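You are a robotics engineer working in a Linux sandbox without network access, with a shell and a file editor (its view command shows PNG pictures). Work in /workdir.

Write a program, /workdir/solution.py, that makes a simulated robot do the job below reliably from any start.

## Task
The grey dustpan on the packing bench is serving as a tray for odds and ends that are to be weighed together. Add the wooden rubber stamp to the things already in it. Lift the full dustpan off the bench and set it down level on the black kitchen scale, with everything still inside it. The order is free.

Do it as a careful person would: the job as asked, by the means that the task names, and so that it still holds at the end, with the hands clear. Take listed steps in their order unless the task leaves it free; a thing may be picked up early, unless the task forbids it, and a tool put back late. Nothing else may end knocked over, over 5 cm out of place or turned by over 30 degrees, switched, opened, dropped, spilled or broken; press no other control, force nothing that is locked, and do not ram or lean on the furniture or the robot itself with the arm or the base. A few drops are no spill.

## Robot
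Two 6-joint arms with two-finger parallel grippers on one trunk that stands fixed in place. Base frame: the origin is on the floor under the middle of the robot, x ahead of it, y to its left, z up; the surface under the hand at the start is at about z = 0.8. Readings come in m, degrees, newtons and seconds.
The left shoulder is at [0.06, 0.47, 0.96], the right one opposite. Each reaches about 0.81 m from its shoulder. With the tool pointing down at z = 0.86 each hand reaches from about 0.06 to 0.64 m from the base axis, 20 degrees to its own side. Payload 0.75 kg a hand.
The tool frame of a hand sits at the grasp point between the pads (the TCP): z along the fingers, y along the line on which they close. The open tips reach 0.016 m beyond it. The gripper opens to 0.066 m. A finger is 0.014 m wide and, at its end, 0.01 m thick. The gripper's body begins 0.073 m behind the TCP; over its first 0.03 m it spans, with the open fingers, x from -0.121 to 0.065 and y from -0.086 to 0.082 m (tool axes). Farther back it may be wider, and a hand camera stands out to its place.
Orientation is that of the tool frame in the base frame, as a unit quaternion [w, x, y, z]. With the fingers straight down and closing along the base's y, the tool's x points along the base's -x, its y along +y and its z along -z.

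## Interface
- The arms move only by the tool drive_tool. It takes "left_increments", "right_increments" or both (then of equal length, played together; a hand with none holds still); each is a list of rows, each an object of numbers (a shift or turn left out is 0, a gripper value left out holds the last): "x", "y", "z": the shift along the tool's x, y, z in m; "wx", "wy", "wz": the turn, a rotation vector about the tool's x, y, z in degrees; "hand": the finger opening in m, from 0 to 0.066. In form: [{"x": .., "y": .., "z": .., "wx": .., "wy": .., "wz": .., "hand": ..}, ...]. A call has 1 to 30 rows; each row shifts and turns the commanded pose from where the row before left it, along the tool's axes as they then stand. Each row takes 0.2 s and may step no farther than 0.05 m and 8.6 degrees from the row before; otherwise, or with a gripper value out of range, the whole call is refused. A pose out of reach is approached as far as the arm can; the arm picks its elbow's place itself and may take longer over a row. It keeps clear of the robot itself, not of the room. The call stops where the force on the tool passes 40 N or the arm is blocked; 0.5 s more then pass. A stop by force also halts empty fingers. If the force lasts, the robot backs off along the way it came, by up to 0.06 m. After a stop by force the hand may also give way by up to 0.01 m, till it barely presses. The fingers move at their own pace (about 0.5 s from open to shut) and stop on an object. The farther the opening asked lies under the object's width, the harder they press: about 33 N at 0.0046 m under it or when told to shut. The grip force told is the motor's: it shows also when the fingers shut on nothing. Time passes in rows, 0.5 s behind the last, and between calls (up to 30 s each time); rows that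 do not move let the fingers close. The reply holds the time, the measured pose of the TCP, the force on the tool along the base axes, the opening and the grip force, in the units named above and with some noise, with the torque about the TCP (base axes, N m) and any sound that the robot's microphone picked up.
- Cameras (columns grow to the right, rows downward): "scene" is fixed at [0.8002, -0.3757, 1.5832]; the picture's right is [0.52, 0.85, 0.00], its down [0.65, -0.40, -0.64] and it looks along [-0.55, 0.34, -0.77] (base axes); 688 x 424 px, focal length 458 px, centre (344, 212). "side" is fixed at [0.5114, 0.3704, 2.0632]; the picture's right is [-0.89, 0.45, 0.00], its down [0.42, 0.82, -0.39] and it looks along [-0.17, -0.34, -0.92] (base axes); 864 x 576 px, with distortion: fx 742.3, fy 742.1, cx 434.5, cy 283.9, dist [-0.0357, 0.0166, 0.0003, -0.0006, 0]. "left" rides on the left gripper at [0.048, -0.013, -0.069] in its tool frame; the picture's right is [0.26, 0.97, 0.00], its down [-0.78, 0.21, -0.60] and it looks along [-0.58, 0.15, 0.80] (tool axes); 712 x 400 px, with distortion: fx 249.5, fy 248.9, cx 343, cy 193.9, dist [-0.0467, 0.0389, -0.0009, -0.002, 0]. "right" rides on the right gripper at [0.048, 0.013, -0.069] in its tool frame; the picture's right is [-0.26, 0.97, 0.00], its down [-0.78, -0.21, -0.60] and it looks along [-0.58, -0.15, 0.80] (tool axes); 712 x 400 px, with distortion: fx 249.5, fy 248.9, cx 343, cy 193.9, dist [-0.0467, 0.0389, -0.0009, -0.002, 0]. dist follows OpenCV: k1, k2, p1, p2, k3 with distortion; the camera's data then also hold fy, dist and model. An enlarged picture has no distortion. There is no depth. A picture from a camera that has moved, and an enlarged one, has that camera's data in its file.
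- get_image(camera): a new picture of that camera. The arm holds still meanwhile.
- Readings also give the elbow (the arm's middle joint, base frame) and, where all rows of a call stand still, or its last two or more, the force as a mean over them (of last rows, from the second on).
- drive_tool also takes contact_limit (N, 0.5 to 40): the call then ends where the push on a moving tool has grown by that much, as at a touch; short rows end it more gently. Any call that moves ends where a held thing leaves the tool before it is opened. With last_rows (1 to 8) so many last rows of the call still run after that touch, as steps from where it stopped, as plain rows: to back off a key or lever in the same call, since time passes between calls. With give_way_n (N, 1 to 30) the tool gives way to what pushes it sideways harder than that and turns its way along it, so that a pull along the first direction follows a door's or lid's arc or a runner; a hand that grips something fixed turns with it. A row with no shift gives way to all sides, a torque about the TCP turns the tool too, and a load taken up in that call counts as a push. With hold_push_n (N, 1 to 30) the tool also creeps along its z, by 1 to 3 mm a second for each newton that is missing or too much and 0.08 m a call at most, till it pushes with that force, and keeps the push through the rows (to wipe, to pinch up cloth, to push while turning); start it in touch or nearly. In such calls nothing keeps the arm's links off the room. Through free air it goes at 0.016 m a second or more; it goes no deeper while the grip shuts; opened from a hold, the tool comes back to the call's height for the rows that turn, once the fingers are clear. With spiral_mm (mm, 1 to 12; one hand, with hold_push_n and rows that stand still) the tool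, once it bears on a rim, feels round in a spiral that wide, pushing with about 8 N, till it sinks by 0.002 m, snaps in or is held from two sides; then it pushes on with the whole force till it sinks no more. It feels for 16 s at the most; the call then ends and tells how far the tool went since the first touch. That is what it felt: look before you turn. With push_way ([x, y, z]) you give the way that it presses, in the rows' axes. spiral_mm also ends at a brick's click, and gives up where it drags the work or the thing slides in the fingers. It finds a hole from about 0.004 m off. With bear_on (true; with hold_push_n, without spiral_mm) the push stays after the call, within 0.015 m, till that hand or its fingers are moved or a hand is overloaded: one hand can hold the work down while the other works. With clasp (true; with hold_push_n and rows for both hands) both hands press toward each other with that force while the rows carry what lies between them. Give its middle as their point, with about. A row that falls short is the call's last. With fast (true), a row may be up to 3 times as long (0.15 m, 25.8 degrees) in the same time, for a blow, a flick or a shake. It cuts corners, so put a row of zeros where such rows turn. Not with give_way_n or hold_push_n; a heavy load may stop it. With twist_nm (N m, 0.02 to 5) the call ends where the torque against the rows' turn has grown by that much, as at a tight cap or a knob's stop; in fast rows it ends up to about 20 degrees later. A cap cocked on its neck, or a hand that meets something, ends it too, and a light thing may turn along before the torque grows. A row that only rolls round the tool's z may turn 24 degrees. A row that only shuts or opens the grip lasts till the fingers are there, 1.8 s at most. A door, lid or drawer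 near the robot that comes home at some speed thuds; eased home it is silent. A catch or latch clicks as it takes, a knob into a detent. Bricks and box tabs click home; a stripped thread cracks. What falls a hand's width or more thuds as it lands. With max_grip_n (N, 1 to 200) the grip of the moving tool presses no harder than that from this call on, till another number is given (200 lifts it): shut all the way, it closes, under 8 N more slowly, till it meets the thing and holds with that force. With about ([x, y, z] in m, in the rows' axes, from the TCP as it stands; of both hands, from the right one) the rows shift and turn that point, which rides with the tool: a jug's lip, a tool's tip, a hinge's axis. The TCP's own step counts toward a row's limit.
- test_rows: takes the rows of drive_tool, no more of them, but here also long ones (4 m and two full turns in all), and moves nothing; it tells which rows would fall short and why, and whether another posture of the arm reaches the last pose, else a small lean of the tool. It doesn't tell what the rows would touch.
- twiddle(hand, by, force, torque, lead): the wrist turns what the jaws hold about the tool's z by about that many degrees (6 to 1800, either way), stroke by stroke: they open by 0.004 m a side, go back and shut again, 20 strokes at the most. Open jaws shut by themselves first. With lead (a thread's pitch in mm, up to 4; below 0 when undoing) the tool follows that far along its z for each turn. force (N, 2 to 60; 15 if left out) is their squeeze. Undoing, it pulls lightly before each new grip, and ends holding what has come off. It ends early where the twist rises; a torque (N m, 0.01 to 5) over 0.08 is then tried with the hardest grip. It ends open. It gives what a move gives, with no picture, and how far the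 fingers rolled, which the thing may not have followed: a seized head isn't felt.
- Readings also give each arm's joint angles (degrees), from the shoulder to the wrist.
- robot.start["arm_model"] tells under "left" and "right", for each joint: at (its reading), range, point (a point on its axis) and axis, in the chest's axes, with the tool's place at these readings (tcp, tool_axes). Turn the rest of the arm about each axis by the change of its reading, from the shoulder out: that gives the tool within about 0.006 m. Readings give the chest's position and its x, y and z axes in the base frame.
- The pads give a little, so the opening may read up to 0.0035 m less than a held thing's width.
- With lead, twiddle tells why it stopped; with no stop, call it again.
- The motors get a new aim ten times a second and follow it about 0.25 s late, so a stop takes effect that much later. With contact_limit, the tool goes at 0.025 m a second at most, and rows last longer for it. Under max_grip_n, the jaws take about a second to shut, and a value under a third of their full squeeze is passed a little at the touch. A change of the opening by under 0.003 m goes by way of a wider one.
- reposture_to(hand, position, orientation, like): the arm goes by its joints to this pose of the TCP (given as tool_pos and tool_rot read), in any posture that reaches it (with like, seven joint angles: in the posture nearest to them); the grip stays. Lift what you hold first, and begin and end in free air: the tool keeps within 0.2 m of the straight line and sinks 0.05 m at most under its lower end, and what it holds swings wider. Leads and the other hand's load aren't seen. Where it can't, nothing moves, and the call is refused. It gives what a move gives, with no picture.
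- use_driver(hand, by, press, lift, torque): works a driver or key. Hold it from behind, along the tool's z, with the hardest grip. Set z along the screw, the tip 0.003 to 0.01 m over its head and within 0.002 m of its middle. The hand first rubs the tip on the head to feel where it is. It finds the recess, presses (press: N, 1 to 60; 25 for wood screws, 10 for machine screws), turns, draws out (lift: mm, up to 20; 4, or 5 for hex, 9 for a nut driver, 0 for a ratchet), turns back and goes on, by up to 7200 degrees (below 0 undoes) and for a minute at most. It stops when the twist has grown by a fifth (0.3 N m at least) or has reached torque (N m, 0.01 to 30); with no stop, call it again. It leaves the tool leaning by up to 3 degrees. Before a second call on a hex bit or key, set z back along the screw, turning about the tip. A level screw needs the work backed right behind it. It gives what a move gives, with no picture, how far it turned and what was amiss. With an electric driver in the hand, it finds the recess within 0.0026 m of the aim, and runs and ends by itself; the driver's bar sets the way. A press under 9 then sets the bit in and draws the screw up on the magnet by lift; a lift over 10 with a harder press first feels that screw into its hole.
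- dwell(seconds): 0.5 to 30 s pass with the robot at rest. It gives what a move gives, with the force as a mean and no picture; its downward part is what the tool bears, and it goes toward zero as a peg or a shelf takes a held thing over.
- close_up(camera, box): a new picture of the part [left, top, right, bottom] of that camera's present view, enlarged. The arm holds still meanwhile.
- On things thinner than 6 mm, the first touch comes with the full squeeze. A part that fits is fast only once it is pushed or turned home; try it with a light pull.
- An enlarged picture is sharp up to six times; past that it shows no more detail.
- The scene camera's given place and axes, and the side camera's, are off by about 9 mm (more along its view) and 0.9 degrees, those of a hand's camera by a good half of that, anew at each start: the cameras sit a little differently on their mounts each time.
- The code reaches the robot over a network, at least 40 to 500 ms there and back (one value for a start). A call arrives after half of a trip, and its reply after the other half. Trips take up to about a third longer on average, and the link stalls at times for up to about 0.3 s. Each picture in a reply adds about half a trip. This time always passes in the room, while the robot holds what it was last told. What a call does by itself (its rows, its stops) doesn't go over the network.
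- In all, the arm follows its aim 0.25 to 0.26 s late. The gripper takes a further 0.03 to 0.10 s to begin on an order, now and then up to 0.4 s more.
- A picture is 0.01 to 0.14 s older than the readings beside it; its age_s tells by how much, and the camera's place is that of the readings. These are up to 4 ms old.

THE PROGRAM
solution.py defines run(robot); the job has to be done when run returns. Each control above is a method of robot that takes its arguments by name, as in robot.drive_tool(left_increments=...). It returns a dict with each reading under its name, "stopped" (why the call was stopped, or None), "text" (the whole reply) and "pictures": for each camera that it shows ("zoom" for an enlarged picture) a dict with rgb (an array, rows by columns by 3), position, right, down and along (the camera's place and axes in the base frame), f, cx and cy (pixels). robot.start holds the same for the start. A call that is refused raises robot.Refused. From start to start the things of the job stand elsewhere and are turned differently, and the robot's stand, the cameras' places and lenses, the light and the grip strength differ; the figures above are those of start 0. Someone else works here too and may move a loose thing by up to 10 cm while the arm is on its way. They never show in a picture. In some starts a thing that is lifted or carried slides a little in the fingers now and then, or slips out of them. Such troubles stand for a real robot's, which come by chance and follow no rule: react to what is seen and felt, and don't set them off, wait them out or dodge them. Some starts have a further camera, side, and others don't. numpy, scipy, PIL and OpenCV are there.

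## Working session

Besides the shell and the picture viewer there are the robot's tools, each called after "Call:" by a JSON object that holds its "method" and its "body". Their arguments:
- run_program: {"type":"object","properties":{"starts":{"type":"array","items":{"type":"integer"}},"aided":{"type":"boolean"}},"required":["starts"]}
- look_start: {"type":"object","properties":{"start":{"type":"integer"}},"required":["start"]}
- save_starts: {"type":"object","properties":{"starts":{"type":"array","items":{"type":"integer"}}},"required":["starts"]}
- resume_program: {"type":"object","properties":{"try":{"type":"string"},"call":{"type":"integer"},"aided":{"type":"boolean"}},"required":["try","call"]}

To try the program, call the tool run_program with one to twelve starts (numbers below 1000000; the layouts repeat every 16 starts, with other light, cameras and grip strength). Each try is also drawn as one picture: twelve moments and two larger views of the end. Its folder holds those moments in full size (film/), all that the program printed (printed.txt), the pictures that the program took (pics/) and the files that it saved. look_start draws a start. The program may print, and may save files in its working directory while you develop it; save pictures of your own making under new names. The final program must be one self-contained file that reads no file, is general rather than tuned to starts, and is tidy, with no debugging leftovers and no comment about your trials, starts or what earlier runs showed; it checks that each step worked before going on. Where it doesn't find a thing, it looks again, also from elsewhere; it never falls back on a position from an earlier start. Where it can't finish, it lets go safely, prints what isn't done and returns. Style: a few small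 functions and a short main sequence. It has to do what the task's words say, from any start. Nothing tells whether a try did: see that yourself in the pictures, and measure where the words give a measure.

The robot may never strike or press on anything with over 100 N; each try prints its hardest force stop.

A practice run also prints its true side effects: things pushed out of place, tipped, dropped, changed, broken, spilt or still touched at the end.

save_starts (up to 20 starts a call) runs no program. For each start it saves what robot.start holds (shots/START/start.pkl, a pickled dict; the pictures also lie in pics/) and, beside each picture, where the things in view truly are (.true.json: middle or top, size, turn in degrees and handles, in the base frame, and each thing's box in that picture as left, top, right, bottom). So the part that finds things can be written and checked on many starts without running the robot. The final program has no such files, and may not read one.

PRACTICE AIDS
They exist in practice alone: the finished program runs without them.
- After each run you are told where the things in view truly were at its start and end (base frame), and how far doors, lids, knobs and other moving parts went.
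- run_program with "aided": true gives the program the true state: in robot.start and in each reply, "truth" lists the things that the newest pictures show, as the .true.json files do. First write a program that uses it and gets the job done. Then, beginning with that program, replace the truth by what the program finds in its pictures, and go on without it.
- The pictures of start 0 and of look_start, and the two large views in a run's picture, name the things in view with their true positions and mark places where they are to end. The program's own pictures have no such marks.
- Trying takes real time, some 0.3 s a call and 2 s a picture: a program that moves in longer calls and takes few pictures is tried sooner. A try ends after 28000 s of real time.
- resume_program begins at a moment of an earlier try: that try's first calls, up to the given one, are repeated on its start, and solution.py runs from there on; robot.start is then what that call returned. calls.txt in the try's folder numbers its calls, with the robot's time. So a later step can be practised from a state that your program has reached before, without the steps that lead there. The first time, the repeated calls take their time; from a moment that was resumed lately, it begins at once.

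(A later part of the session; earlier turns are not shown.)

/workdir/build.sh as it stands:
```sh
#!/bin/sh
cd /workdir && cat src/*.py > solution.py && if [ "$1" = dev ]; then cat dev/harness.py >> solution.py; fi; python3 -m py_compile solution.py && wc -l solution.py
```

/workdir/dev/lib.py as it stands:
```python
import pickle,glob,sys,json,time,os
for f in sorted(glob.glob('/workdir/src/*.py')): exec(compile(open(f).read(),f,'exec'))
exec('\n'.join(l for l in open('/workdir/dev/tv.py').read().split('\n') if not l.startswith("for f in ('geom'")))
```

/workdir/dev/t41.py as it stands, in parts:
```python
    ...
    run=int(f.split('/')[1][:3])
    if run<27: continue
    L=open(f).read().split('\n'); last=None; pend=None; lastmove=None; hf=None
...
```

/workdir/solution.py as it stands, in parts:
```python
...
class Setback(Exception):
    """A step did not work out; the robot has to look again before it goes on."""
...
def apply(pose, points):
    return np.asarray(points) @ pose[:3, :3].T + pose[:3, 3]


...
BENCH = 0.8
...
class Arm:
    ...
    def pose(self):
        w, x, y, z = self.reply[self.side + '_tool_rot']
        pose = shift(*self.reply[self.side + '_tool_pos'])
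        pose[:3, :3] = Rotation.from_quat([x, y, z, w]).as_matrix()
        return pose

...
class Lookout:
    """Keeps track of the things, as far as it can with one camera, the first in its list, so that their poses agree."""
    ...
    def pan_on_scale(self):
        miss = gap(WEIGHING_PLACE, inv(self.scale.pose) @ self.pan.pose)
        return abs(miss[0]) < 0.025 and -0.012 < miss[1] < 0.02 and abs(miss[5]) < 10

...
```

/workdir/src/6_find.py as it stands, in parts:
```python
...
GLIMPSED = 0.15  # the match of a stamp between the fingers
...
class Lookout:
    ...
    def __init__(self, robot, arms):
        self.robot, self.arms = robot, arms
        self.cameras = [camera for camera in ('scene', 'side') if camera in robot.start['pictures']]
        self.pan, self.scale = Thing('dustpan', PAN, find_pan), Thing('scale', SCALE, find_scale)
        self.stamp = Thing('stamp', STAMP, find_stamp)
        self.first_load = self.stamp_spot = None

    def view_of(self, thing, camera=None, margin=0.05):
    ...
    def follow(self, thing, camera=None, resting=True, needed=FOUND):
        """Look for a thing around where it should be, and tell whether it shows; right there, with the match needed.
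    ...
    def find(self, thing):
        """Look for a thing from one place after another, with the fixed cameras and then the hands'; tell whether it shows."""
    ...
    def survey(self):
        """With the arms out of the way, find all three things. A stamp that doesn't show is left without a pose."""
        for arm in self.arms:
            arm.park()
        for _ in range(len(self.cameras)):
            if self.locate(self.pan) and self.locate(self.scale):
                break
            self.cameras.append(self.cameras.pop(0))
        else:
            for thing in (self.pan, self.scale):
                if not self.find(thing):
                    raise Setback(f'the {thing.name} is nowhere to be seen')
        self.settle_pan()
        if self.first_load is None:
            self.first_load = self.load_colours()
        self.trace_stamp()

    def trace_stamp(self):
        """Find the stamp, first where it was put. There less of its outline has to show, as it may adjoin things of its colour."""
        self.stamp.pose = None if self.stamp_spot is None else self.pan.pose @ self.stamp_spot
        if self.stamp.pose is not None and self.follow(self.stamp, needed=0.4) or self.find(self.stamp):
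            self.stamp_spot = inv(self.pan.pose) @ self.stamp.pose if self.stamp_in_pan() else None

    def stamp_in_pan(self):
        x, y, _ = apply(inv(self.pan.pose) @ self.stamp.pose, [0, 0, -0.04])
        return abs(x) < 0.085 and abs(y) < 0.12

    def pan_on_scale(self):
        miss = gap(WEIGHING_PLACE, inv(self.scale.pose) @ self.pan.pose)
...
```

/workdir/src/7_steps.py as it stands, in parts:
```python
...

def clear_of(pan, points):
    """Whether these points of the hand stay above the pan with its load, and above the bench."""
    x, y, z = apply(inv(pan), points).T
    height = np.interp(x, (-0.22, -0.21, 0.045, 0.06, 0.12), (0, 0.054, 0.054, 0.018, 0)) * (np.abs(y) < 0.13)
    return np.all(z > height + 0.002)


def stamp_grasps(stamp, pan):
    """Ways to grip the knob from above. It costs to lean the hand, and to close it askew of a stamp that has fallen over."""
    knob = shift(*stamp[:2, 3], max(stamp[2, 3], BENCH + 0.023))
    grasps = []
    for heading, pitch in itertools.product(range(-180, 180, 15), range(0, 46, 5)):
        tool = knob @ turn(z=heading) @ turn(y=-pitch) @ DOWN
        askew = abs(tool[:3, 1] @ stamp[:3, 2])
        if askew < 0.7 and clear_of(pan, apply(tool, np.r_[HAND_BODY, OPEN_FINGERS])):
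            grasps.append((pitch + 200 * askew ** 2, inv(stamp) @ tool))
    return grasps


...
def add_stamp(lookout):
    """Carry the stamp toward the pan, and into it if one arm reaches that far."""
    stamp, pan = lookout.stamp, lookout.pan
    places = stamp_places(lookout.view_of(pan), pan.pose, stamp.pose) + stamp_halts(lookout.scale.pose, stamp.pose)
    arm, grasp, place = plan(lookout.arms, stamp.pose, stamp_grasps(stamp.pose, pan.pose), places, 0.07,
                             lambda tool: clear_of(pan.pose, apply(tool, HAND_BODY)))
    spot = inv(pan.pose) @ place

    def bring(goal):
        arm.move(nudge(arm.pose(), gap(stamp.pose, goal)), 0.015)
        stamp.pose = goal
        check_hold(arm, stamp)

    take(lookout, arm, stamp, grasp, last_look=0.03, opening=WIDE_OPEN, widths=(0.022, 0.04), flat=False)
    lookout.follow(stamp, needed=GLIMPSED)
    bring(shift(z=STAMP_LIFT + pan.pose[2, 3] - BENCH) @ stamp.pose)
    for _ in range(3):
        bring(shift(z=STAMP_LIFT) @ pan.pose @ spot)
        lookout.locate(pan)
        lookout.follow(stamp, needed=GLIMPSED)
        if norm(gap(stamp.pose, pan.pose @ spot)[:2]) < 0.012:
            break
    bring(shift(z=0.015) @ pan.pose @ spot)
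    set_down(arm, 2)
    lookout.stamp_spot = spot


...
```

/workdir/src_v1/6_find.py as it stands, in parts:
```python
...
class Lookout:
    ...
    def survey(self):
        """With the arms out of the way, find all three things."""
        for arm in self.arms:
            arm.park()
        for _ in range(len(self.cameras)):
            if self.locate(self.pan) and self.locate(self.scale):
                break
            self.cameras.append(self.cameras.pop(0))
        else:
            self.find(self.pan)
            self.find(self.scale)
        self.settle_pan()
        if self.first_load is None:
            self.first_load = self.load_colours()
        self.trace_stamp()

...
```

Call:
{"method": "run_program", "body": {"starts": [112,4,25,208,301,302,303,307], "aided": true}}

```text
start 112: the program ran to its end; ended at 222 s after 138 calls; force stops 0; side effects: none; picture: runs/028_start112/film.png
truly, at the start (base frame, m): rubber stamp middle [0.363, -0.114, 0.839], turned -146.0 degrees; dustpan top [0.4, 0.137, 0.805], turned 0.0 degrees; dustpan middle [0.362, 0.137, 0.832], turned 0.0 degrees; kitchen scale pan top [0.375, -0.282, 0.824], turned 0.0 degrees; empty tape core middle [0.4, 0.197, 0.828], turned -90.0 degrees; marker pen middle [0.425, 0.087, 0.813], turned -90.0 degrees; kitchen scale middle [0.375, -0.3, 0.812], turned 0.0 degrees; kitchen scale tare button middle [0.453, -0.406, 0.825], slid to -0.0 (shut 0.0, open 0.002); fragile label middle [0.548, -0.047, 0.801], turned -90.0 degrees; this way up label middle [0.548, -0.153, 0.801], turned -90.0 degrees; packing slip middle [0.56, -0.312, 0.8]; label backing sheet middle [0.585, -0.1, 0.8], turned -90.0 degrees; checked label middle [0.621, -0.153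, 0.801], turned -90.0 degrees; heavy label middle [0.621, -0.047, 0.801], turned -90.0 degrees; sponge middle [0.57, 0.34, 0.816]; spare tape roll middle [0.705, 0.11, 0.824], turned -90.0 degrees
truly, at the end (base frame, m): rubber stamp middle [0.365, -0.293, 0.867], turned -87.0 degrees; dustpan top [0.377, -0.259, 0.829], turned -1.0 degrees; dustpan middle [0.339, -0.258, 0.856], turned -1.0 degrees; kitchen scale pan top [0.375, -0.282, 0.824], turned 0.0 degrees; marker pen middle [0.392, -0.309, 0.836], turned -91.0 degrees; kitchen scale tare button middle [0.453, -0.406, 0.825], slid to -0.0 (shut 0.0, open 0.002); kitchen scale middle [0.375, -0.3, 0.812], turned 0.0 degrees; empty tape core middle [0.376, -0.199, 0.852], turned -91.0 degrees
truly, parts that move: kitchen scale tare button slides from 0 (shut) to 2 (open) mm: -0 at the start, -0 to -0 on the way, -0 at the end
Done: the dustpan is on the scale, with the stamp and its other things in it.

start 4: the program ran to its end; ended at 241 s after 168 calls; force stops 0; side effects: none; picture: runs/028_start4/film.png
truly, at the start (base frame, m): rubber stamp middle [0.442, 0.011, 0.839], turned -22.0 degrees; dustpan top [0.45, 0.187, 0.805], turned 0.0 degrees; dustpan middle [0.412, 0.187, 0.832], turned 0.0 degrees; kitchen scale pan top [0.425, -0.232, 0.824], turned 0.0 degrees; empty tape core middle [0.45, 0.248, 0.828], turned -90.0 degrees; kitchen scale middle [0.425, -0.25, 0.812], turned 0.0 degrees; marker pen middle [0.475, 0.137, 0.813], turned -90.0 degrees; kitchen scale tare button middle [0.503, -0.356, 0.825], slid to -0.0 (shut 0.0, open 0.002); this way up label middle [0.598, -0.103, 0.801], turned -90.0 degrees; fragile label middle [0.598, 0.003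, 0.801], turned -90.0 degrees; packing slip middle [0.61, -0.262, 0.8]; label backing sheet middle [0.635, -0.05, 0.8], turned -90.0 degrees; sponge middle [0.62, 0.39, 0.816]; checked label middle [0.671, -0.103, 0.801], turned -90.0 degrees; heavy label middle [0.671, 0.003, 0.801], turned -90.0 degrees
truly, at the end (base frame, m): rubber stamp middle [0.404, -0.242, 0.867], turned -101.0 degrees; dustpan top [0.426, -0.207, 0.829], turned 0.0 degrees; dustpan middle [0.388, -0.206, 0.856], turned 0.0 degrees; kitchen scale pan top [0.425, -0.232, 0.824], turned 0.0 degrees; marker pen middle [0.446, -0.258, 0.836], turned -91.0 degrees; kitchen scale tare button middle [0.503, -0.356, 0.825], slid to -0.0 (shut 0.0, open 0.002); kitchen scale middle [0.425, -0.25, 0.812], turned 0.0 degrees
truly, parts that move: kitchen scale tare button slides from 0 (shut) to 2 (open) mm: -0 at the start, -0 to -0 on the way, -0 at the end; top desk pedestal drawer slides from 0 (shut) to 455 (open) mm: 0 at the start, 0 to 0 on the way, 0 at the end
Looking again, since the dustpan slid in the fingers.
Looking again, since the left arm was stopped: stopped in row 1 (left hand): the held thing left the tool; the commanded pose is now the measured one.
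Done: the dustpan is on the scale, with the stamp and its other things in it.

start 25: the program ran to its end; ended at 225 s after 160 calls; force stops 0; side effects: none; picture: runs/028_start25/film.png
truly, at the start (base frame, m): rubber stamp middle [0.459, -0.071, 0.839], turned -13.0 degrees; dustpan top [0.45, 0.137, 0.805], turned 0.0 degrees; dustpan middle [0.412, 0.137, 0.832], turned 0.0 degrees; kitchen scale pan top [0.425, -0.282, 0.824], turned 0.0 degrees; kitchen scale middle [0.425, -0.3, 0.812], turned 0.0 degrees; kitchen scale tare button middle [0.503, -0.406, 0.825], slid to -0.0 (shut 0.0, open 0.002); packing slip middle [0.61, -0.312, 0.8]; this way up label middle [0.598, -0.153, 0.801], turned -90.0 degrees; empty tape core middle [0.45, 0.198, 0.828], turned -90.0 degrees; marker pen middle [0.475, 0.087, 0.813], turned -90.0 degrees; label backing sheet middle [0.635, -0.1, 0.8], turned -90.0 degrees; fragile label middle [0.598, -0.047, 0.801], turned -90.0 degrees; checked label middle [0.671, -0.153, 0.801], turned -90.0 degrees; packing slip middle [0.61, -0.475, 0.8]; heavy label middle [0.671, -0.047, 0.801], turned -90.0 degrees
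truly, at the end (base frame, m): rubber stamp middle [0.42, -0.299, 0.867], turned -91.0 degrees; dustpan top [0.426, -0.257, 0.829], turned 0.0 degrees; dustpan middle [0.388, -0.257, 0.856], turned 0.0 degrees; kitchen scale pan top [0.425, -0.282, 0.824], turned 0.0 degrees; marker pen middle [0.463, -0.307, 0.838], turned -89.0 degrees; kitchen scale middle [0.425, -0.3, 0.812], turned 0.0 degrees; kitchen scale tare button middle [0.503, -0.406, 0.825], slid to -0.0 (shut 0.0, open 0.002); empty tape core middle [0.425, -0.197, 0.852], turned -90.0 degrees
truly, parts that move: kitchen scale tare button slides from 0 (shut) to 2 (open) mm: -0 at the start, -0 to -0 on the way, -0 at the end
Looking again, since the dustpan slipped out of the fingers.
Done: the dustpan is on the scale, with the stamp and its other things in it.

start 208: the program ran to its end; ended at 199 s after 142 calls; force stops 0; side effects: none; picture: runs/028_start208/film.png
truly, at the start (base frame, m): rubber stamp middle [0.363, -0.114, 0.839], turned -146.0 degrees; dustpan top [0.4, 0.137, 0.805], turned 0.0 degrees; dustpan middle [0.362, 0.137, 0.832], turned 0.0 degrees; kitchen scale pan top [0.375, -0.282, 0.824], turned 0.0 degrees; kitchen scale middle [0.375, -0.3, 0.812], turned 0.0 degrees; kitchen scale tare button middle [0.453, -0.406, 0.825], slid to -0.0 (shut 0.0, open 0.002); marker pen middle [0.425, 0.087, 0.813], turned -90.0 degrees; empty tape core middle [0.4, 0.198, 0.828], turned -90.0 degrees; this way up label middle [0.548, -0.153, 0.801], turned -90.0 degrees; packing slip middle [0.56, -0.312, 0.8]; fragile label middle [0.548, -0.047, 0.801], turned -90.0 degrees; label backing sheet middle [0.585, -0.1, 0.8], turned -90.0 degrees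; checked label middle [0.621, -0.153, 0.801], turned -90.0 degrees; heavy label middle [0.621, -0.047, 0.801], turned -90.0 degrees; packing slip middle [0.56, -0.475, 0.8]
truly, at the end (base frame, m): rubber stamp middle [0.344, -0.288, 0.866], turned -57.0 degrees; dustpan top [0.374, -0.259, 0.829], turned 0.0 degrees; dustpan middle [0.336, -0.259, 0.856], turned 0.0 degrees; kitchen scale pan top [0.375, -0.282, 0.824], turned 0.0 degrees; marker pen middle [0.4, -0.305, 0.837], turned -89.0 degrees; kitchen scale tare button middle [0.453, -0.406, 0.825], slid to -0.0 (shut 0.0, open 0.002); kitchen scale middle [0.375, -0.3, 0.812], turned 0.0 degrees; empty tape core middle [0.373, -0.2, 0.852], turned -91.0 degrees
truly, parts that move: kitchen scale tare button slides from 0 (shut) to 2 (open) mm: -0 at the start, -0 to -0 on the way, -0 at the end
Done: the dustpan is on the scale, with the stamp and its other things in it.

start 301: the program ran to its end; ended at 179 s after 137 calls; force stops 0; side effects: none; picture: runs/028_start301/film.png
truly, at the start (base frame, m): rubber stamp middle [0.468, -0.076, 0.839], turned 114.0 degrees; dustpan top [0.4, 0.137, 0.805], turned 0.0 degrees; dustpan middle [0.362, 0.137, 0.832], turned 0.0 degrees; kitchen scale pan top [0.375, -0.282, 0.824], turned 0.0 degrees; marker pen middle [0.425, 0.087, 0.813], turned -90.0 degrees; empty tape core middle [0.4, 0.198, 0.828], turned -90.0 degrees; kitchen scale middle [0.375, -0.3, 0.812], turned 0.0 degrees; fragile label middle [0.548, -0.047, 0.801], turned -90.0 degrees; this way up label middle [0.548, -0.153, 0.801], turned -90.0 degrees; label backing sheet middle [0.585, -0.1, 0.8], turned -90.0 degrees; heavy label middle [0.621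, -0.047, 0.801], turned -90.0 degrees; kitchen scale tare button middle [0.453, -0.406, 0.825], slid to -0.0 (shut 0.0, open 0.002); sponge middle [0.57, 0.34, 0.816]; packing slip middle [0.56, -0.312, 0.8]; spare tape roll middle [0.705, 0.11, 0.824], turned -90.0 degrees; checked label middle [0.621, -0.153, 0.801], turned -90.0 degrees
truly, at the end (base frame, m): rubber stamp middle [0.362, -0.292, 0.867], turned 87.0 degrees; dustpan top [0.38, -0.255, 0.829], turned 0.0 degrees; dustpan middle [0.342, -0.255, 0.856], turned 0.0 degrees; kitchen scale pan top [0.375, -0.282, 0.824], turned 0.0 degrees; kitchen scale tare button middle [0.453, -0.406, 0.825], slid to -0.0 (shut 0.0, open 0.002); marker pen middle [0.419, -0.304, 0.838], turned -91.0 degrees; kitchen scale middle [0.375, -0.3, 0.812], turned 0.0 degrees; empty tape core middle [0.379, -0.196, 0.852], turned -92.0 degrees
truly, parts that move: kitchen scale tare button slides from 0 (shut) to 2 (open) mm: -0 at the start, -0 to -0 on the way, -0 at the end
Done: the dustpan is on the scale, with the stamp and its other things in it.

start 302: the program ran to its end; ended at 181 s after 142 calls; force stops 0; side effects: none; picture: runs/028_start302/film.png
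truly, at the start (base frame, m): rubber stamp middle [0.427, -0.045, 0.839], turned -162.0 degrees; dustpan top [0.4, 0.137, 0.805], turned 0.0 degrees; dustpan middle [0.362, 0.137, 0.832], turned 0.0 degrees; kitchen scale pan top [0.375, -0.282, 0.824], turned 0.0 degrees; empty tape core middle [0.4, 0.197, 0.828], turned -90.0 degrees; marker pen middle [0.425, 0.087, 0.813], turned -90.0 degrees; kitchen scale middle [0.375, -0.3, 0.812], turned 0.0 degrees; this way up label middle [0.548, -0.153, 0.801], turned -90.0 degrees; kitchen scale tare button middle [0.453, -0.406, 0.825], slid to -0.0 (shut 0.0, open 0.002); fragile label middle [0.548, -0.047, 0.801], turned -90.0 degrees; label backing sheet middle [0.585, -0.1, 0.8], turned -90.0 degrees; packing slip middle [0.56, -0.312, 0.8]; checked label middle [0.621, -0.153, 0.801], turned -90.0 degrees; heavy label middle [0.621, -0.047, 0.801], turned -90.0 degrees
truly, at the end (base frame, m): rubber stamp middle [0.349, -0.304, 0.866], turned -88.0 degrees; dustpan top [0.375, -0.262, 0.829], turned 0.0 degrees; dustpan middle [0.337, -0.262, 0.856], turned 0.0 degrees; kitchen scale pan top [0.375, -0.282, 0.824], turned 0.0 degrees; marker pen middle [0.399, -0.312, 0.836], turned -90.0 degrees; kitchen scale tare button middle [0.453, -0.406, 0.825], slid to -0.0 (shut 0.0, open 0.002); kitchen scale middle [0.375, -0.3, 0.812], turned 0.0 degrees; empty tape core middle [0.375, -0.202, 0.852], turned -90.0 degrees
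truly, parts that move: kitchen scale tare button slides from 0 (shut) to 2 (open) mm: -0 at the start, -0 to -0 on the way, -0 at the end
Done: the dustpan is on the scale, with the stamp and its other things in it.

start 303: the program ran to its end; ended at 175 s after 139 calls; force stops 0; side effects: none; picture: runs/028_start303/film.png
truly, at the start (base frame, m): rubber stamp middle [0.428, -0.045, 0.839], turned -38.0 degrees; dustpan top [0.4, 0.187, 0.805], turned 0.0 degrees; dustpan middle [0.362, 0.187, 0.832], turned 0.0 degrees; kitchen scale pan top [0.375, -0.232, 0.824], turned 0.0 degrees; empty tape core middle [0.4, 0.248, 0.828], turned -90.0 degrees; marker pen middle [0.425, 0.137, 0.813], turned -90.0 degrees; kitchen scale middle [0.375, -0.25, 0.812], turned 0.0 degrees; this way up label middle [0.548, -0.103, 0.801], turned -90.0 degrees; kitchen scale tare button middle [0.453, -0.356, 0.825], slid to -0.0 (shut 0.0, open 0.002); fragile label middle [0.548, 0.003, 0.801], turned -90.0 degrees; label backing sheet middle [0.585, -0.05, 0.8], turned -90.0 degrees; packing slip middle [0.56, -0.262, 0.8]; checked label middle [0.621, -0.103, 0.801], turned -90.0 degrees; heavy label middle [0.621, 0.003, 0.801], turned -90.0 degrees; sponge middle [0.57, 0.39, 0.816]; spare tape roll middle [0.705, 0.16, 0.824], turned -90.0 degrees
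truly, at the end (base frame, m): rubber stamp middle [0.348, -0.258, 0.866], turned -90.0 degrees; dustpan top [0.373, -0.209, 0.829], turned 0.0 degrees; dustpan middle [0.335, -0.209, 0.856], turned 0.0 degrees; kitchen scale pan top [0.375, -0.232, 0.824], turned 0.0 degrees; kitchen scale tare button middle [0.453, -0.356, 0.825], slid to -0.0 (shut 0.0, open 0.002); marker pen middle [0.391, -0.259, 0.836], turned -90.0 degrees; kitchen scale middle [0.375, -0.25, 0.812], turned 0.0 degrees; empty tape core middle [0.374, -0.149, 0.852], turned -90.0 degrees
truly, parts that move: kitchen scale tare button slides from 0 (shut) to 2 (open) mm: -0 at the start, -0 to -0 on the way, -0 at the end
Done: the dustpan is on the scale, with the stamp and its other things in it.

start 307: the program ran to its end; ended at 182 s after 139 calls; force stops 0; side effects: none; picture: runs/028_start307/film.png
truly, at the start (base frame, m): rubber stamp middle [0.468, -0.102, 0.839], turned 81.0 degrees; dustpan top [0.45, 0.137, 0.805], turned 0.0 degrees; dustpan middle [0.412, 0.137, 0.832], turned 0.0 degrees; kitchen scale pan top [0.425, -0.282, 0.824], turned 0.0 degrees; empty tape core middle [0.45, 0.197, 0.828], turned -90.0 degrees; marker pen middle [0.475, 0.087, 0.813], turned -90.0 degrees; kitchen scale middle [0.425, -0.3, 0.812], turned 0.0 degrees; kitchen scale tare button middle [0.503, -0.406, 0.825], slid to -0.0 (shut 0.0, open 0.002); packing slip middle [0.61, -0.312, 0.8]; this way up label middle [0.598, -0.153, 0.801], turned -90.0 degrees; fragile label middle [0.598, -0.047, 0.801], turned -90.0 degrees; label backing sheet middle [0.635, -0.1, 0.8], turned -90.0 degrees; checked label middle [0.671, -0.153, 0.801], turned -90.0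 degrees; packing slip middle [0.61, -0.475, 0.8]; sponge middle [0.62, 0.34, 0.816]; heavy label middle [0.671, -0.047, 0.801], turned -90.0 degrees
truly, at the end (base frame, m): rubber stamp middle [0.405, -0.296, 0.867], turned 94.0 degrees; dustpan top [0.423, -0.261, 0.829], turned -1.0 degrees; dustpan middle [0.385, -0.26, 0.856], turned -1.0 degrees; kitchen scale pan top [0.425, -0.282, 0.824], turned 0.0 degrees; marker pen middle [0.449, -0.307, 0.837], turned -86.0 degrees; kitchen scale middle [0.425, -0.3, 0.812], turned 0.0 degrees; kitchen scale tare button middle [0.503, -0.406, 0.825], slid to -0.0 (shut 0.0, open 0.002); empty tape core middle [0.423, -0.2, 0.852], turned -91.0 degrees
truly, parts that move: kitchen scale tare button slides from 0 (shut) to 2 (open) mm: -0 at the start, -0 to -0 on the way, -0 at the end; top desk pedestal drawer slides from 0 (shut) to 455 (open) mm: 0 at the start, 0 to 0 on the way, 0 at the end
Done: the dustpan is on the scale, with the stamp and its other things in it.
```

```bash
cd /workdir; python3 dev/sm.py 028 q; for s in 112 4 25 208 301 302 303 307; do grep -m2 "after touch.*h\[" runs/028_start$s/log.txt | head -1 | cut -c1-120; done; python3 dev/t45.py 28; sed -i 's/if run<27: continue/if run<27: continue/' dev/t41.py; python3 dev/t41.py
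```

```text
028_start112 [138 217.5] RLR pan0.67 scale0.80 stamp0.51 stampH0.66 panH0.70  tilt 1
028_start208 [142 195.8] LLR pan0.63 scale0.78 stamp0.36 stampH0.63 panH0.64  tilt 3 its 23
028_start25 [160 222.6] LLRR pan0.37 scale0.81 stamp0.13 stampH0.59 panH0.61  tilt 3
028_start301 [137 176.5] RLR pan0.62 scale0.73 stamp0.36 stampH0.68 panH0.64  tilt 2
028_start302 [142 178.8] LLR pan0.66 scale0.81 stamp0.34 stampH0.67 panH0.60  tilt 3 its 33
028_start303 [139 172.7] LLR pan0.71 scale0.81 stamp0.30 stampH0.63 panH0.64  tilt 4
028_start307 [139 179.5] RLR pan0.72 scale0.81 stamp0.56 stampH0.64 panH0.65  tilt 1
028_start4 [168 237.4] LLLR pan0.53 scale0.84 stamp0.27 stampH0.67 panH0.65  tilt 3
[ 38  63.3]    after touch  TRUE yaw -86.0 tilt 2 z[0.803, 0.884] h[0.39, 0.102, 0.865]
[ 41  63.2]    after touch  TRUE yaw -101.0 tilt 6 z[0.803, 0.887] h[0.425, 0.15, 0.867]
[ 35  56.3]    after touch  TRUE yaw -90.0 tilt 1 z[0.804, 0.882] h[0.446, 0.095, 0.865]
[ 42  64.4]    after touch  TRUE yaw -56.0 tilt 7 z[0.803, 0.885] h[0.374, 0.112, 0.866]
[ 35  50.0]    after touch  TRUE yaw 86.0 tilt 0 z[0.803, 0.882] h[0.382, 0.101, 0.864]
[ 41  55.4]    after touch  TRUE yaw -88.0 tilt 5 z[0.803, 0.887] h[0.378, 0.093, 0.867]
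[ 39  52.6]    after touch  TRUE yaw -87.0 tilt 12 z[0.803, 0.892] h[0.382, 0.134, 0.869]
[ 34  47.9]    after touch  TRUE yaw 95.0 tilt 1 z[0.803, 0.883] h[0.433, 0.102, 0.865]
0.13 s/028_start25 31 [15.  2.  7.  2.] [-2. -2. -8. -2.] moved 14
0.27 ns/028_start4 32 [14.  5.  4.  5.] [7. 7. 5. 7.] moved 19
0.27 ns/028_start4 37 [7. 7. 6. 7.] [9. 9. 8. 9.] moved 2
0.30 /028_start303 35 [8. 8. 8. 7.] [10. 10. 10. 10.] moved 1
0.32 /028_start303 31 [13.  7.  7.  7.] [8. 8. 1. 7.] moved 19
0.36 /028_start301 31 [1. 4. 1. 3.] [-5. -5. -3. -5.] moved 4
0.53 /028_start208 38 [ 9. 10.  6.  5.] [6. 6. 4. 3.] moved 9
0.60 /028_start302 37 [11.  6.  8.  4.] [6. 6. 8. 4.] moved 8
0.60 /028_start307 31 [4. 2. 3. 4.] [-2. -2. -2. -4.] moved 3
0.71 /028_start112 34 [10. 12. 10.  9.] [-9. -9. -7. -6.] moved 8
guess, ray, nearest, fit: rms xy [10.0358  6.8343  6.5337  5.5413] x mean [-2.5141  1.3523  0.3605  0.7279] x sd [7.245  4.6162 4.8657 3.5796] z [6.9282 6.9282 6.3388 6.0662]
left 19 coef [ 1.03  1.46 -1.12  0.95] sd 2.7319896253498843 -> 1.0492165283546302 rot mean [ 1.   -2.57  0.88  2.96] sd [0.   3.06 2.26 4.17]
   pitch only [-0.53 -0.44] 2.543204028071159 [-4.35 -4.25 -4.22  2.35  2.36  2.5 ]
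right 20 coef [ 0.13 -0.   -0.56  0.12] sd 1.471257965144116 -> 1.0051241025841133 rot mean [ 1.    0.96 -0.78 -2.08] sd [0.   2.29 1.62 2.96]
   pitch only [-0.17 -0.63] 1.057588339958018 [-2.16 -1.75 -1.38  1.34  1.34  1.4 ]
None 39 coef [ 0.07  0.59 -0.57  0.29] sd 2.265181088763441 -> 1.5769584175929736 rot mean [ 1.   -0.76  0.03  0.38] sd [0.   3.22 2.13 4.39]
   pitch only [-0.27 -0.54] 1.9463117323126977 [-4.47 -4.37 -4.31  2.3   2.43  2.57]
```

```bash
cd /workdir; cp -r src src_v2; cat dev/fault_drop.py dev/fault_move.py
```

```text
# ---- DEV fault: the stamp is let go once, early in the carry
_F = dict(n=0)
_check = check_hold
def check_hold(arm, thing):
    if thing.name == 'stamp' and _F['n'] == 0:
        _F['n'] = 1
        k = int(abs(arm.pose()[0, 3]) * 1e4) % 3
        arm.glide(arm.pose() @ [turn(y=15), turn(y=-15), turn(x=12)][k] @ shift(z=-0.01), 0.02)
        log('FAULT drop', k)
        arm.robot.drive_tool(**{arm.side + '_increments': [{'hand': 0.05}]})
        arm.drive([{'hand': 0}])
    _check(arm, thing)


# ---- DEV fault: the believed place of a thing is wrong by up to 10 cm, as if it had been moved
_F = dict(done=set())
def _off(thing, key, lookout, angles=(0, 360)):
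    if key in _F['done']: return
    _F['done'].add(key)
    rng = np.random.default_rng(int(abs(lookout.pan.pose[0, 3]) * 1e6) % 9973)
    a, r = np.radians(rng.uniform(*angles)), rng.uniform(0.04, 0.10)
    thing.pose = nudge(thing.pose, np.array([r * np.cos(a), r * np.sin(a), 0, 0, 0, rng.uniform(-10, 10)]))
    log('FAULT', key, round(r * np.cos(a), 3), round(r * np.sin(a), 3))
_LK = []
_li = Lookout.__init__
def _li2(self, *a): _li(self, *a); _LK.append(self)
Lookout.__init__ = _li2
_take = take
def take(lookout, arm, thing, *a, **k):
    L = _LK[0]
    _off(thing, thing.name + ' before take', L, (110, 250) if thing.name == 'stamp' else (70, 290))
    _take(lookout, arm, thing, *a, **k)
    if thing.name == 'stamp': _off(L.pan, 'pan under stamp', L, (120, 290))
    elif arm.side == 'right': _off(L.scale, 'scale', L)
```

```bash
cd /workdir; cat > dev/fault_mix.py <<'EOF'


# ---- DEV faults by start: blind to the stamp until the pan is on the scale
_find_stamp = find_stamp
_LK = []
_li = Lookout.__init__
def _li2(self, *a):
    _li(self, *a); _LK.append(self)
    self.stamp.finder = lambda view, lean: _find_stamp(view, lean) if self.pan_on_scale() else []
Lookout.__init__ = _li2
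EOF
./build.sh dev && cat dev/fault_mix.py >> solution.py
```

```text
1064 solution.py
```

Call:
{"method": "run_program", "body": {"starts": [320,324,329], "aided": true}}

```text
start 320: the program ran to its end; ended at 1373 s after 741 calls; force stops 0; side effects: none; picture: runs/029_start320/film.png
truly, at the start (base frame, m): rubber stamp middle [0.363, -0.114, 0.839], turned -146.0 degrees; dustpan top [0.4, 0.137, 0.805], turned 0.0 degrees; dustpan middle [0.362, 0.137, 0.832], turned 0.0 degrees; kitchen scale pan top [0.375, -0.282, 0.824], turned 0.0 degrees; marker pen middle [0.425, 0.087, 0.813], turned -90.0 degrees; empty tape core middle [0.4, 0.197, 0.828], turned -90.0 degrees; fragile label middle [0.548, -0.047, 0.801], turned -90.0 degrees; kitchen scale middle [0.375, -0.3, 0.812], turned 0.0 degrees; label backing sheet middle [0.585, -0.1, 0.8], turned -90.0 degrees; heavy label middle [0.621, -0.047, 0.801], turned -90.0 degrees; this way up label middle [0.548, -0.153, 0.801], turned -90.0 degrees; kitchen scale tare button middle [0.453, -0.406, 0.825], slid to -0.0 (shut 0.0, open 0.002); sponge middle [0.57, 0.34, 0.816]; spare tape roll middle [0.705, 0.11, 0.824], turned -90.0 degrees; checked label middle [0.621, -0.153, 0.801], turned -90.0 degrees; packing slip middle [0.56, -0.312, 0.8]
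truly, at the end (base frame, m): rubber stamp middle [0.39, -0.149, 0.832], turned -143.0 degrees; dustpan top [0.387, -0.241, 0.848], turned -1.0 degrees; dustpan middle [0.349, -0.244, 0.875], turned -1.0 degrees; kitchen scale pan top [0.375, -0.282, 0.824], turned 0.0 degrees; marker pen middle [0.412, -0.292, 0.848], turned -90.0 degrees; kitchen scale tare button middle [0.453, -0.406, 0.825], slid to -0.0 (shut 0.0, open 0.002); kitchen scale middle [0.375, -0.3, 0.812], turned 0.0 degrees; empty tape core middle [0.388, -0.185, 0.88], turned -91.0 degrees
truly, parts that move: kitchen scale tare button slides from 0 (shut) to 2 (open) mm: -0 at the start, -0 to -0 on the way, -0 at the end; spray bottle trigger turns from 0 (shut) to 20 (open) degrees: -0 at the start, -0 to -0 on the way, -0 at the end
Looking again, since the stamp is not where it was seen.
Looking again, since the stamp is not where it was seen.
Looking again, since no arm reaches both the thing and its place.
Looking again, since the stamp is not where it was seen.
Looking again, since the stamp is not where it was seen.
Looking again, since no arm reaches both the thing and its place.
Looking again, since no arm reaches both the thing and its place.
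Looking again, since no arm reaches both the thing and its place.
Looking again, since no arm reaches both the thing and its place.
Looking again, since no arm reaches both the thing and its place.
Looking again, since no arm reaches both the thing and its place.
Looking again, since no arm reaches both the thing and its place.
Looking again, since no arm reaches both the thing and its place.
Looking again, since the stamp is not where it was seen.
Looking again, since no arm reaches both the thing and its place.
Looking again, since the stamp is not where it was seen.
Looking again, since no arm reaches both the thing and its place.
Looking again, since the stamp is not where it was seen.
Looking again, since the stamp is not where it was seen.
Looking again, since no arm reaches both the thing and its place.
Looking again, since no arm reaches both the thing and its place.
Looking again, since no arm reaches both the thing and its place.
Not done: the stamp is not in the dustpan, nor the dustpan weighed with it.

start 324: the program ran to its end; ended at 588 s after 404 calls; force stops 0; side effects: none; picture: runs/029_start324/film.png
truly, at the start (base frame, m): rubber stamp middle [0.442, 0.011, 0.839], turned -22.0 degrees; dustpan top [0.45, 0.187, 0.805], turned 0.0 degrees; dustpan middle [0.412, 0.187, 0.832], turned 0.0 degrees; kitchen scale pan top [0.425, -0.232, 0.824], turned 0.0 degrees; empty tape core middle [0.45, 0.248, 0.828], turned -90.0 degrees; marker pen middle [0.475, 0.137, 0.813], turned -90.0 degrees; kitchen scale middle [0.425, -0.25, 0.812], turned 0.0 degrees; sponge middle [0.62, 0.39, 0.816]; fragile label middle [0.598, 0.003, 0.801], turned -90.0 degrees; spare tape roll middle [0.755, 0.16, 0.824], turned -90.0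 degrees; heavy label middle [0.671, 0.003, 0.801], turned -90.0 degrees; label backing sheet middle [0.635, -0.05, 0.8], turned -90.0 degrees; this way up label middle [0.598, -0.103, 0.801], turned -90.0 degrees; kitchen scale tare button middle [0.503, -0.356, 0.825], slid to -0.0 (shut 0.0, open 0.002)
truly, at the end (base frame, m): rubber stamp middle [0.439, -0.039, 0.816], turned -26.0 degrees; dustpan top [0.445, -0.197, 0.829], turned 0.0 degrees; dustpan middle [0.407, -0.197, 0.856], turned 0.0 degrees; kitchen scale pan top [0.425, -0.232, 0.824], turned 0.0 degrees; marker pen middle [0.373, -0.239, 0.835], turned -89.0 degrees; kitchen scale tare button middle [0.503, -0.356, 0.825], slid to -0.0 (shut 0.0, open 0.002); kitchen scale middle [0.425, -0.25, 0.812], turned 0.0 degrees
truly, parts that move: kitchen scale tare button slides from 0 (shut) to 2 (open) mm: -0 at the start, -0 to -0 on the way, -0 at the end; top desk pedestal drawer slides from 0 (shut) to 455 (open) mm: 0 at the start, 0 to 0 on the way, 0 at the end; spray bottle trigger turns from 0 (shut) to 20 (open) degrees: -0 at the start, -0 to -0 on the way, -0 at the end
Looking again, since the fingers missed the dustpan.
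Looking again, since the fingers missed the dustpan.
Looking again, since no arm reaches both the thing and its place.
Looking again, since no arm reaches both the thing and its place.
Looking again, since no arm reaches both the thing and its place.
Looking again, since no arm reaches both the thing and its place.
Looking again, since no arm reaches both the thing and its place.
Looking again, since no arm reaches both the thing and its place.
Looking again, since no arm reaches both the thing and its place.
Looking again, since no arm reaches both the thing and its place.
Looking again, since no arm reaches both the thing and its place.
Looking again, since no arm reaches both the thing and its place.
Looking again, since no arm reaches both the thing and its place.
Looking again, since no arm reaches both the thing and its place.
Looking again, since no arm reaches both the thing and its place.
Looking again, since no arm reaches both the thing and its place.
Looking again, since no arm reaches both the thing and its place.
Looking again, since no arm reaches both the thing and its place.
Looking again, since no arm reaches both the thing and its place.
Looking again, since no arm reaches both the thing and its place.
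Looking again, since no arm reaches both the thing and its place.
Looking again, since no arm reaches both the thing and its place.
Not done: the stamp is not in the dustpan, nor the dustpan weighed with it.

start 329: the program ran to its end; ended at 637 s after 405 calls; force stops 0; side effects: none; picture: runs/029_start329/film.png
truly, at the start (base frame, m): rubber stamp middle [0.459, -0.071, 0.839], turned -13.0 degrees; dustpan top [0.45, 0.137, 0.805], turned 0.0 degrees; dustpan middle [0.412, 0.137, 0.832], turned 0.0 degrees; kitchen scale pan top [0.425, -0.282, 0.824], turned 0.0 degrees; empty tape core middle [0.45, 0.197, 0.828], turned -90.0 degrees; kitchen scale middle [0.425, -0.3, 0.812], turned 0.0 degrees; marker pen middle [0.475, 0.087, 0.813], turned -90.0 degrees; kitchen scale tare button middle [0.503, -0.406, 0.825], slid to -0.0 (shut 0.0, open 0.002); this way up label middle [0.598, -0.153, 0.801], turned -90.0 degrees; packing slip middle [0.61, -0.312, 0.8]; fragile label middle [0.598, -0.047, 0.801], turned -90.0 degrees; label backing sheet middle [0.635, -0.1, 0.8], turned -90.0 degrees; checked label middle [0.671, -0.153, 0.801], turned -90.0 degrees; sponge middle [0.62, 0.34, 0.816]; heavy label middle [0.671, -0.047, 0.801], turned -90.0 degrees; packing slip middle [0.61, -0.475, 0.8]
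truly, at the end (base frame, m): rubber stamp middle [0.446, -0.112, 0.815], turned -15.0 degrees; dustpan top [0.425, -0.257, 0.832], turned -1.0 degrees; dustpan middle [0.387, -0.258, 0.859], turned -1.0 degrees; kitchen scale pan top [0.425, -0.282, 0.824], turned 0.0 degrees; marker pen middle [0.443, -0.306, 0.838], turned -90.0 degrees; kitchen scale middle [0.425, -0.3, 0.812], turned 0.0 degrees; kitchen scale tare button middle [0.503, -0.406, 0.825], slid to -0.0 (shut 0.0, open 0.002); empty tape core middle [0.426, -0.195, 0.857], turned -90.0 degrees
truly, parts that move: kitchen scale tare button slides from 0 (shut) to 2 (open) mm: -0 at the start, -0 to -0 on the way, -0 at the end; spray bottle trigger turns from 0 (shut) to 20 (open) degrees: -0 at the start, -0 to -0 on the way, -0 at the end
Looking again, since no arm reaches both the thing and its place.
Looking again, since no arm reaches both the thing and its place.
Looking again, since no arm reaches both the thing and its place.
Looking again, since no arm reaches both the thing and its place.
Looking again, since no arm reaches both the thing and its place.
Looking again, since no arm reaches both the thing and its place.
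Looking again, since no arm reaches both the thing and its place.
Looking again, since no arm reaches both the thing and its place.
Looking again, since no arm reaches both the thing and its place.
Looking again, since no arm reaches both the thing and its place.
Looking again, since no arm reaches both the thing and its place.
Looking again, since no arm reaches both the thing and its place.
Looking again, since no arm reaches both the thing and its place.
Looking again, since no arm reaches both the thing and its place.
Looking again, since no arm reaches both the thing and its place.
Looking again, since no arm reaches both the thing and its place.
Looking again, since no arm reaches both the thing and its place.
Looking again, since no arm reaches both the thing and its place.
Looking again, since no arm reaches both the thing and its place.
Looking again, since no arm reaches both the thing and its place.
Looking again, since no arm reaches both the thing and its place.
Looking again, since no arm reaches both the thing and its place.
Not done: the stamp is not in the dustpan, nor the dustpan weighed with it.
```

```bash
cd /workdir; python3 - <<'EOF'
p='src/6_find.py'; s=open(p).read()
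old=s[s.index("    def trace_stamp(self):"):s.index("    def stamp_in_pan(self):")]
new='''    def trace_stamp(self):
        """Find the stamp, first where it was put. There less of its outline has to show, as it may adjoin things of its colour.
        Once it has been taken off the bench, out of the pan's way, it may stay hidden; then it has no pose."""
        self.stamp.pose = None if self.stamp_spot is None else self.pan.pose @ self.stamp_spot
        if self.stamp.pose is not None and self.follow(self.stamp, needed=0.4) or self.find(self.stamp):
            self.stamp_spot = inv(self.pan.pose) @ self.stamp.pose if self.stamp_in_pan() else None
            self.stamp_taken = self.stamp_in_pan()
        elif not self.stamp_taken:
            raise Setback('the stamp is nowhere to be seen')

'''
s=s.replace(old,new)
s=s.replace('''"""With the arms out of the way, find all three things. A stamp that doesn't show is left without a pose."""''','"""With the arms out of the way, find all three things."""')
s=s.replace("        self.first_load = self.stamp_spot = None\n","        self.first_load, self.stamp_spot, self.stamp_taken = None, None, False\n")
open(p,'w').write(s)
p='src/7_steps.py'; s=open(p).read()
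s=s.replace('''flat=False)
    lookout.follow(stamp, needed=GLIMPSED)
''','''flat=False)
    lookout.stamp_taken = True
    lookout.follow(stamp, needed=GLIMPSED)
''')
old=s[s.index("def clear_of("):s.index("def stamp_grasps(")]
new='''def clear_of(pan, points):
    """Whether these points of the hand stay above the pan with its load, and above the bench."""
    x, y, _ = apply(inv(pan), points).T
    height = np.interp(x, (-0.22, -0.21, 0.045, 0.06, 0.12), (0, 0.054, 0.054, 0.018, 0)) * (np.abs(y) < 0.13)
    return np.all(points[:, 2] > np.where(height > 0, pan[2, 3] + height, BENCH) + 0.002)


'''
s=s.replace(old,new)
open(p,'w').write(s)
EOF
./build.sh dev && cat dev/fault_drop.py >> solution.py
```

```text
1069 solution.py
```

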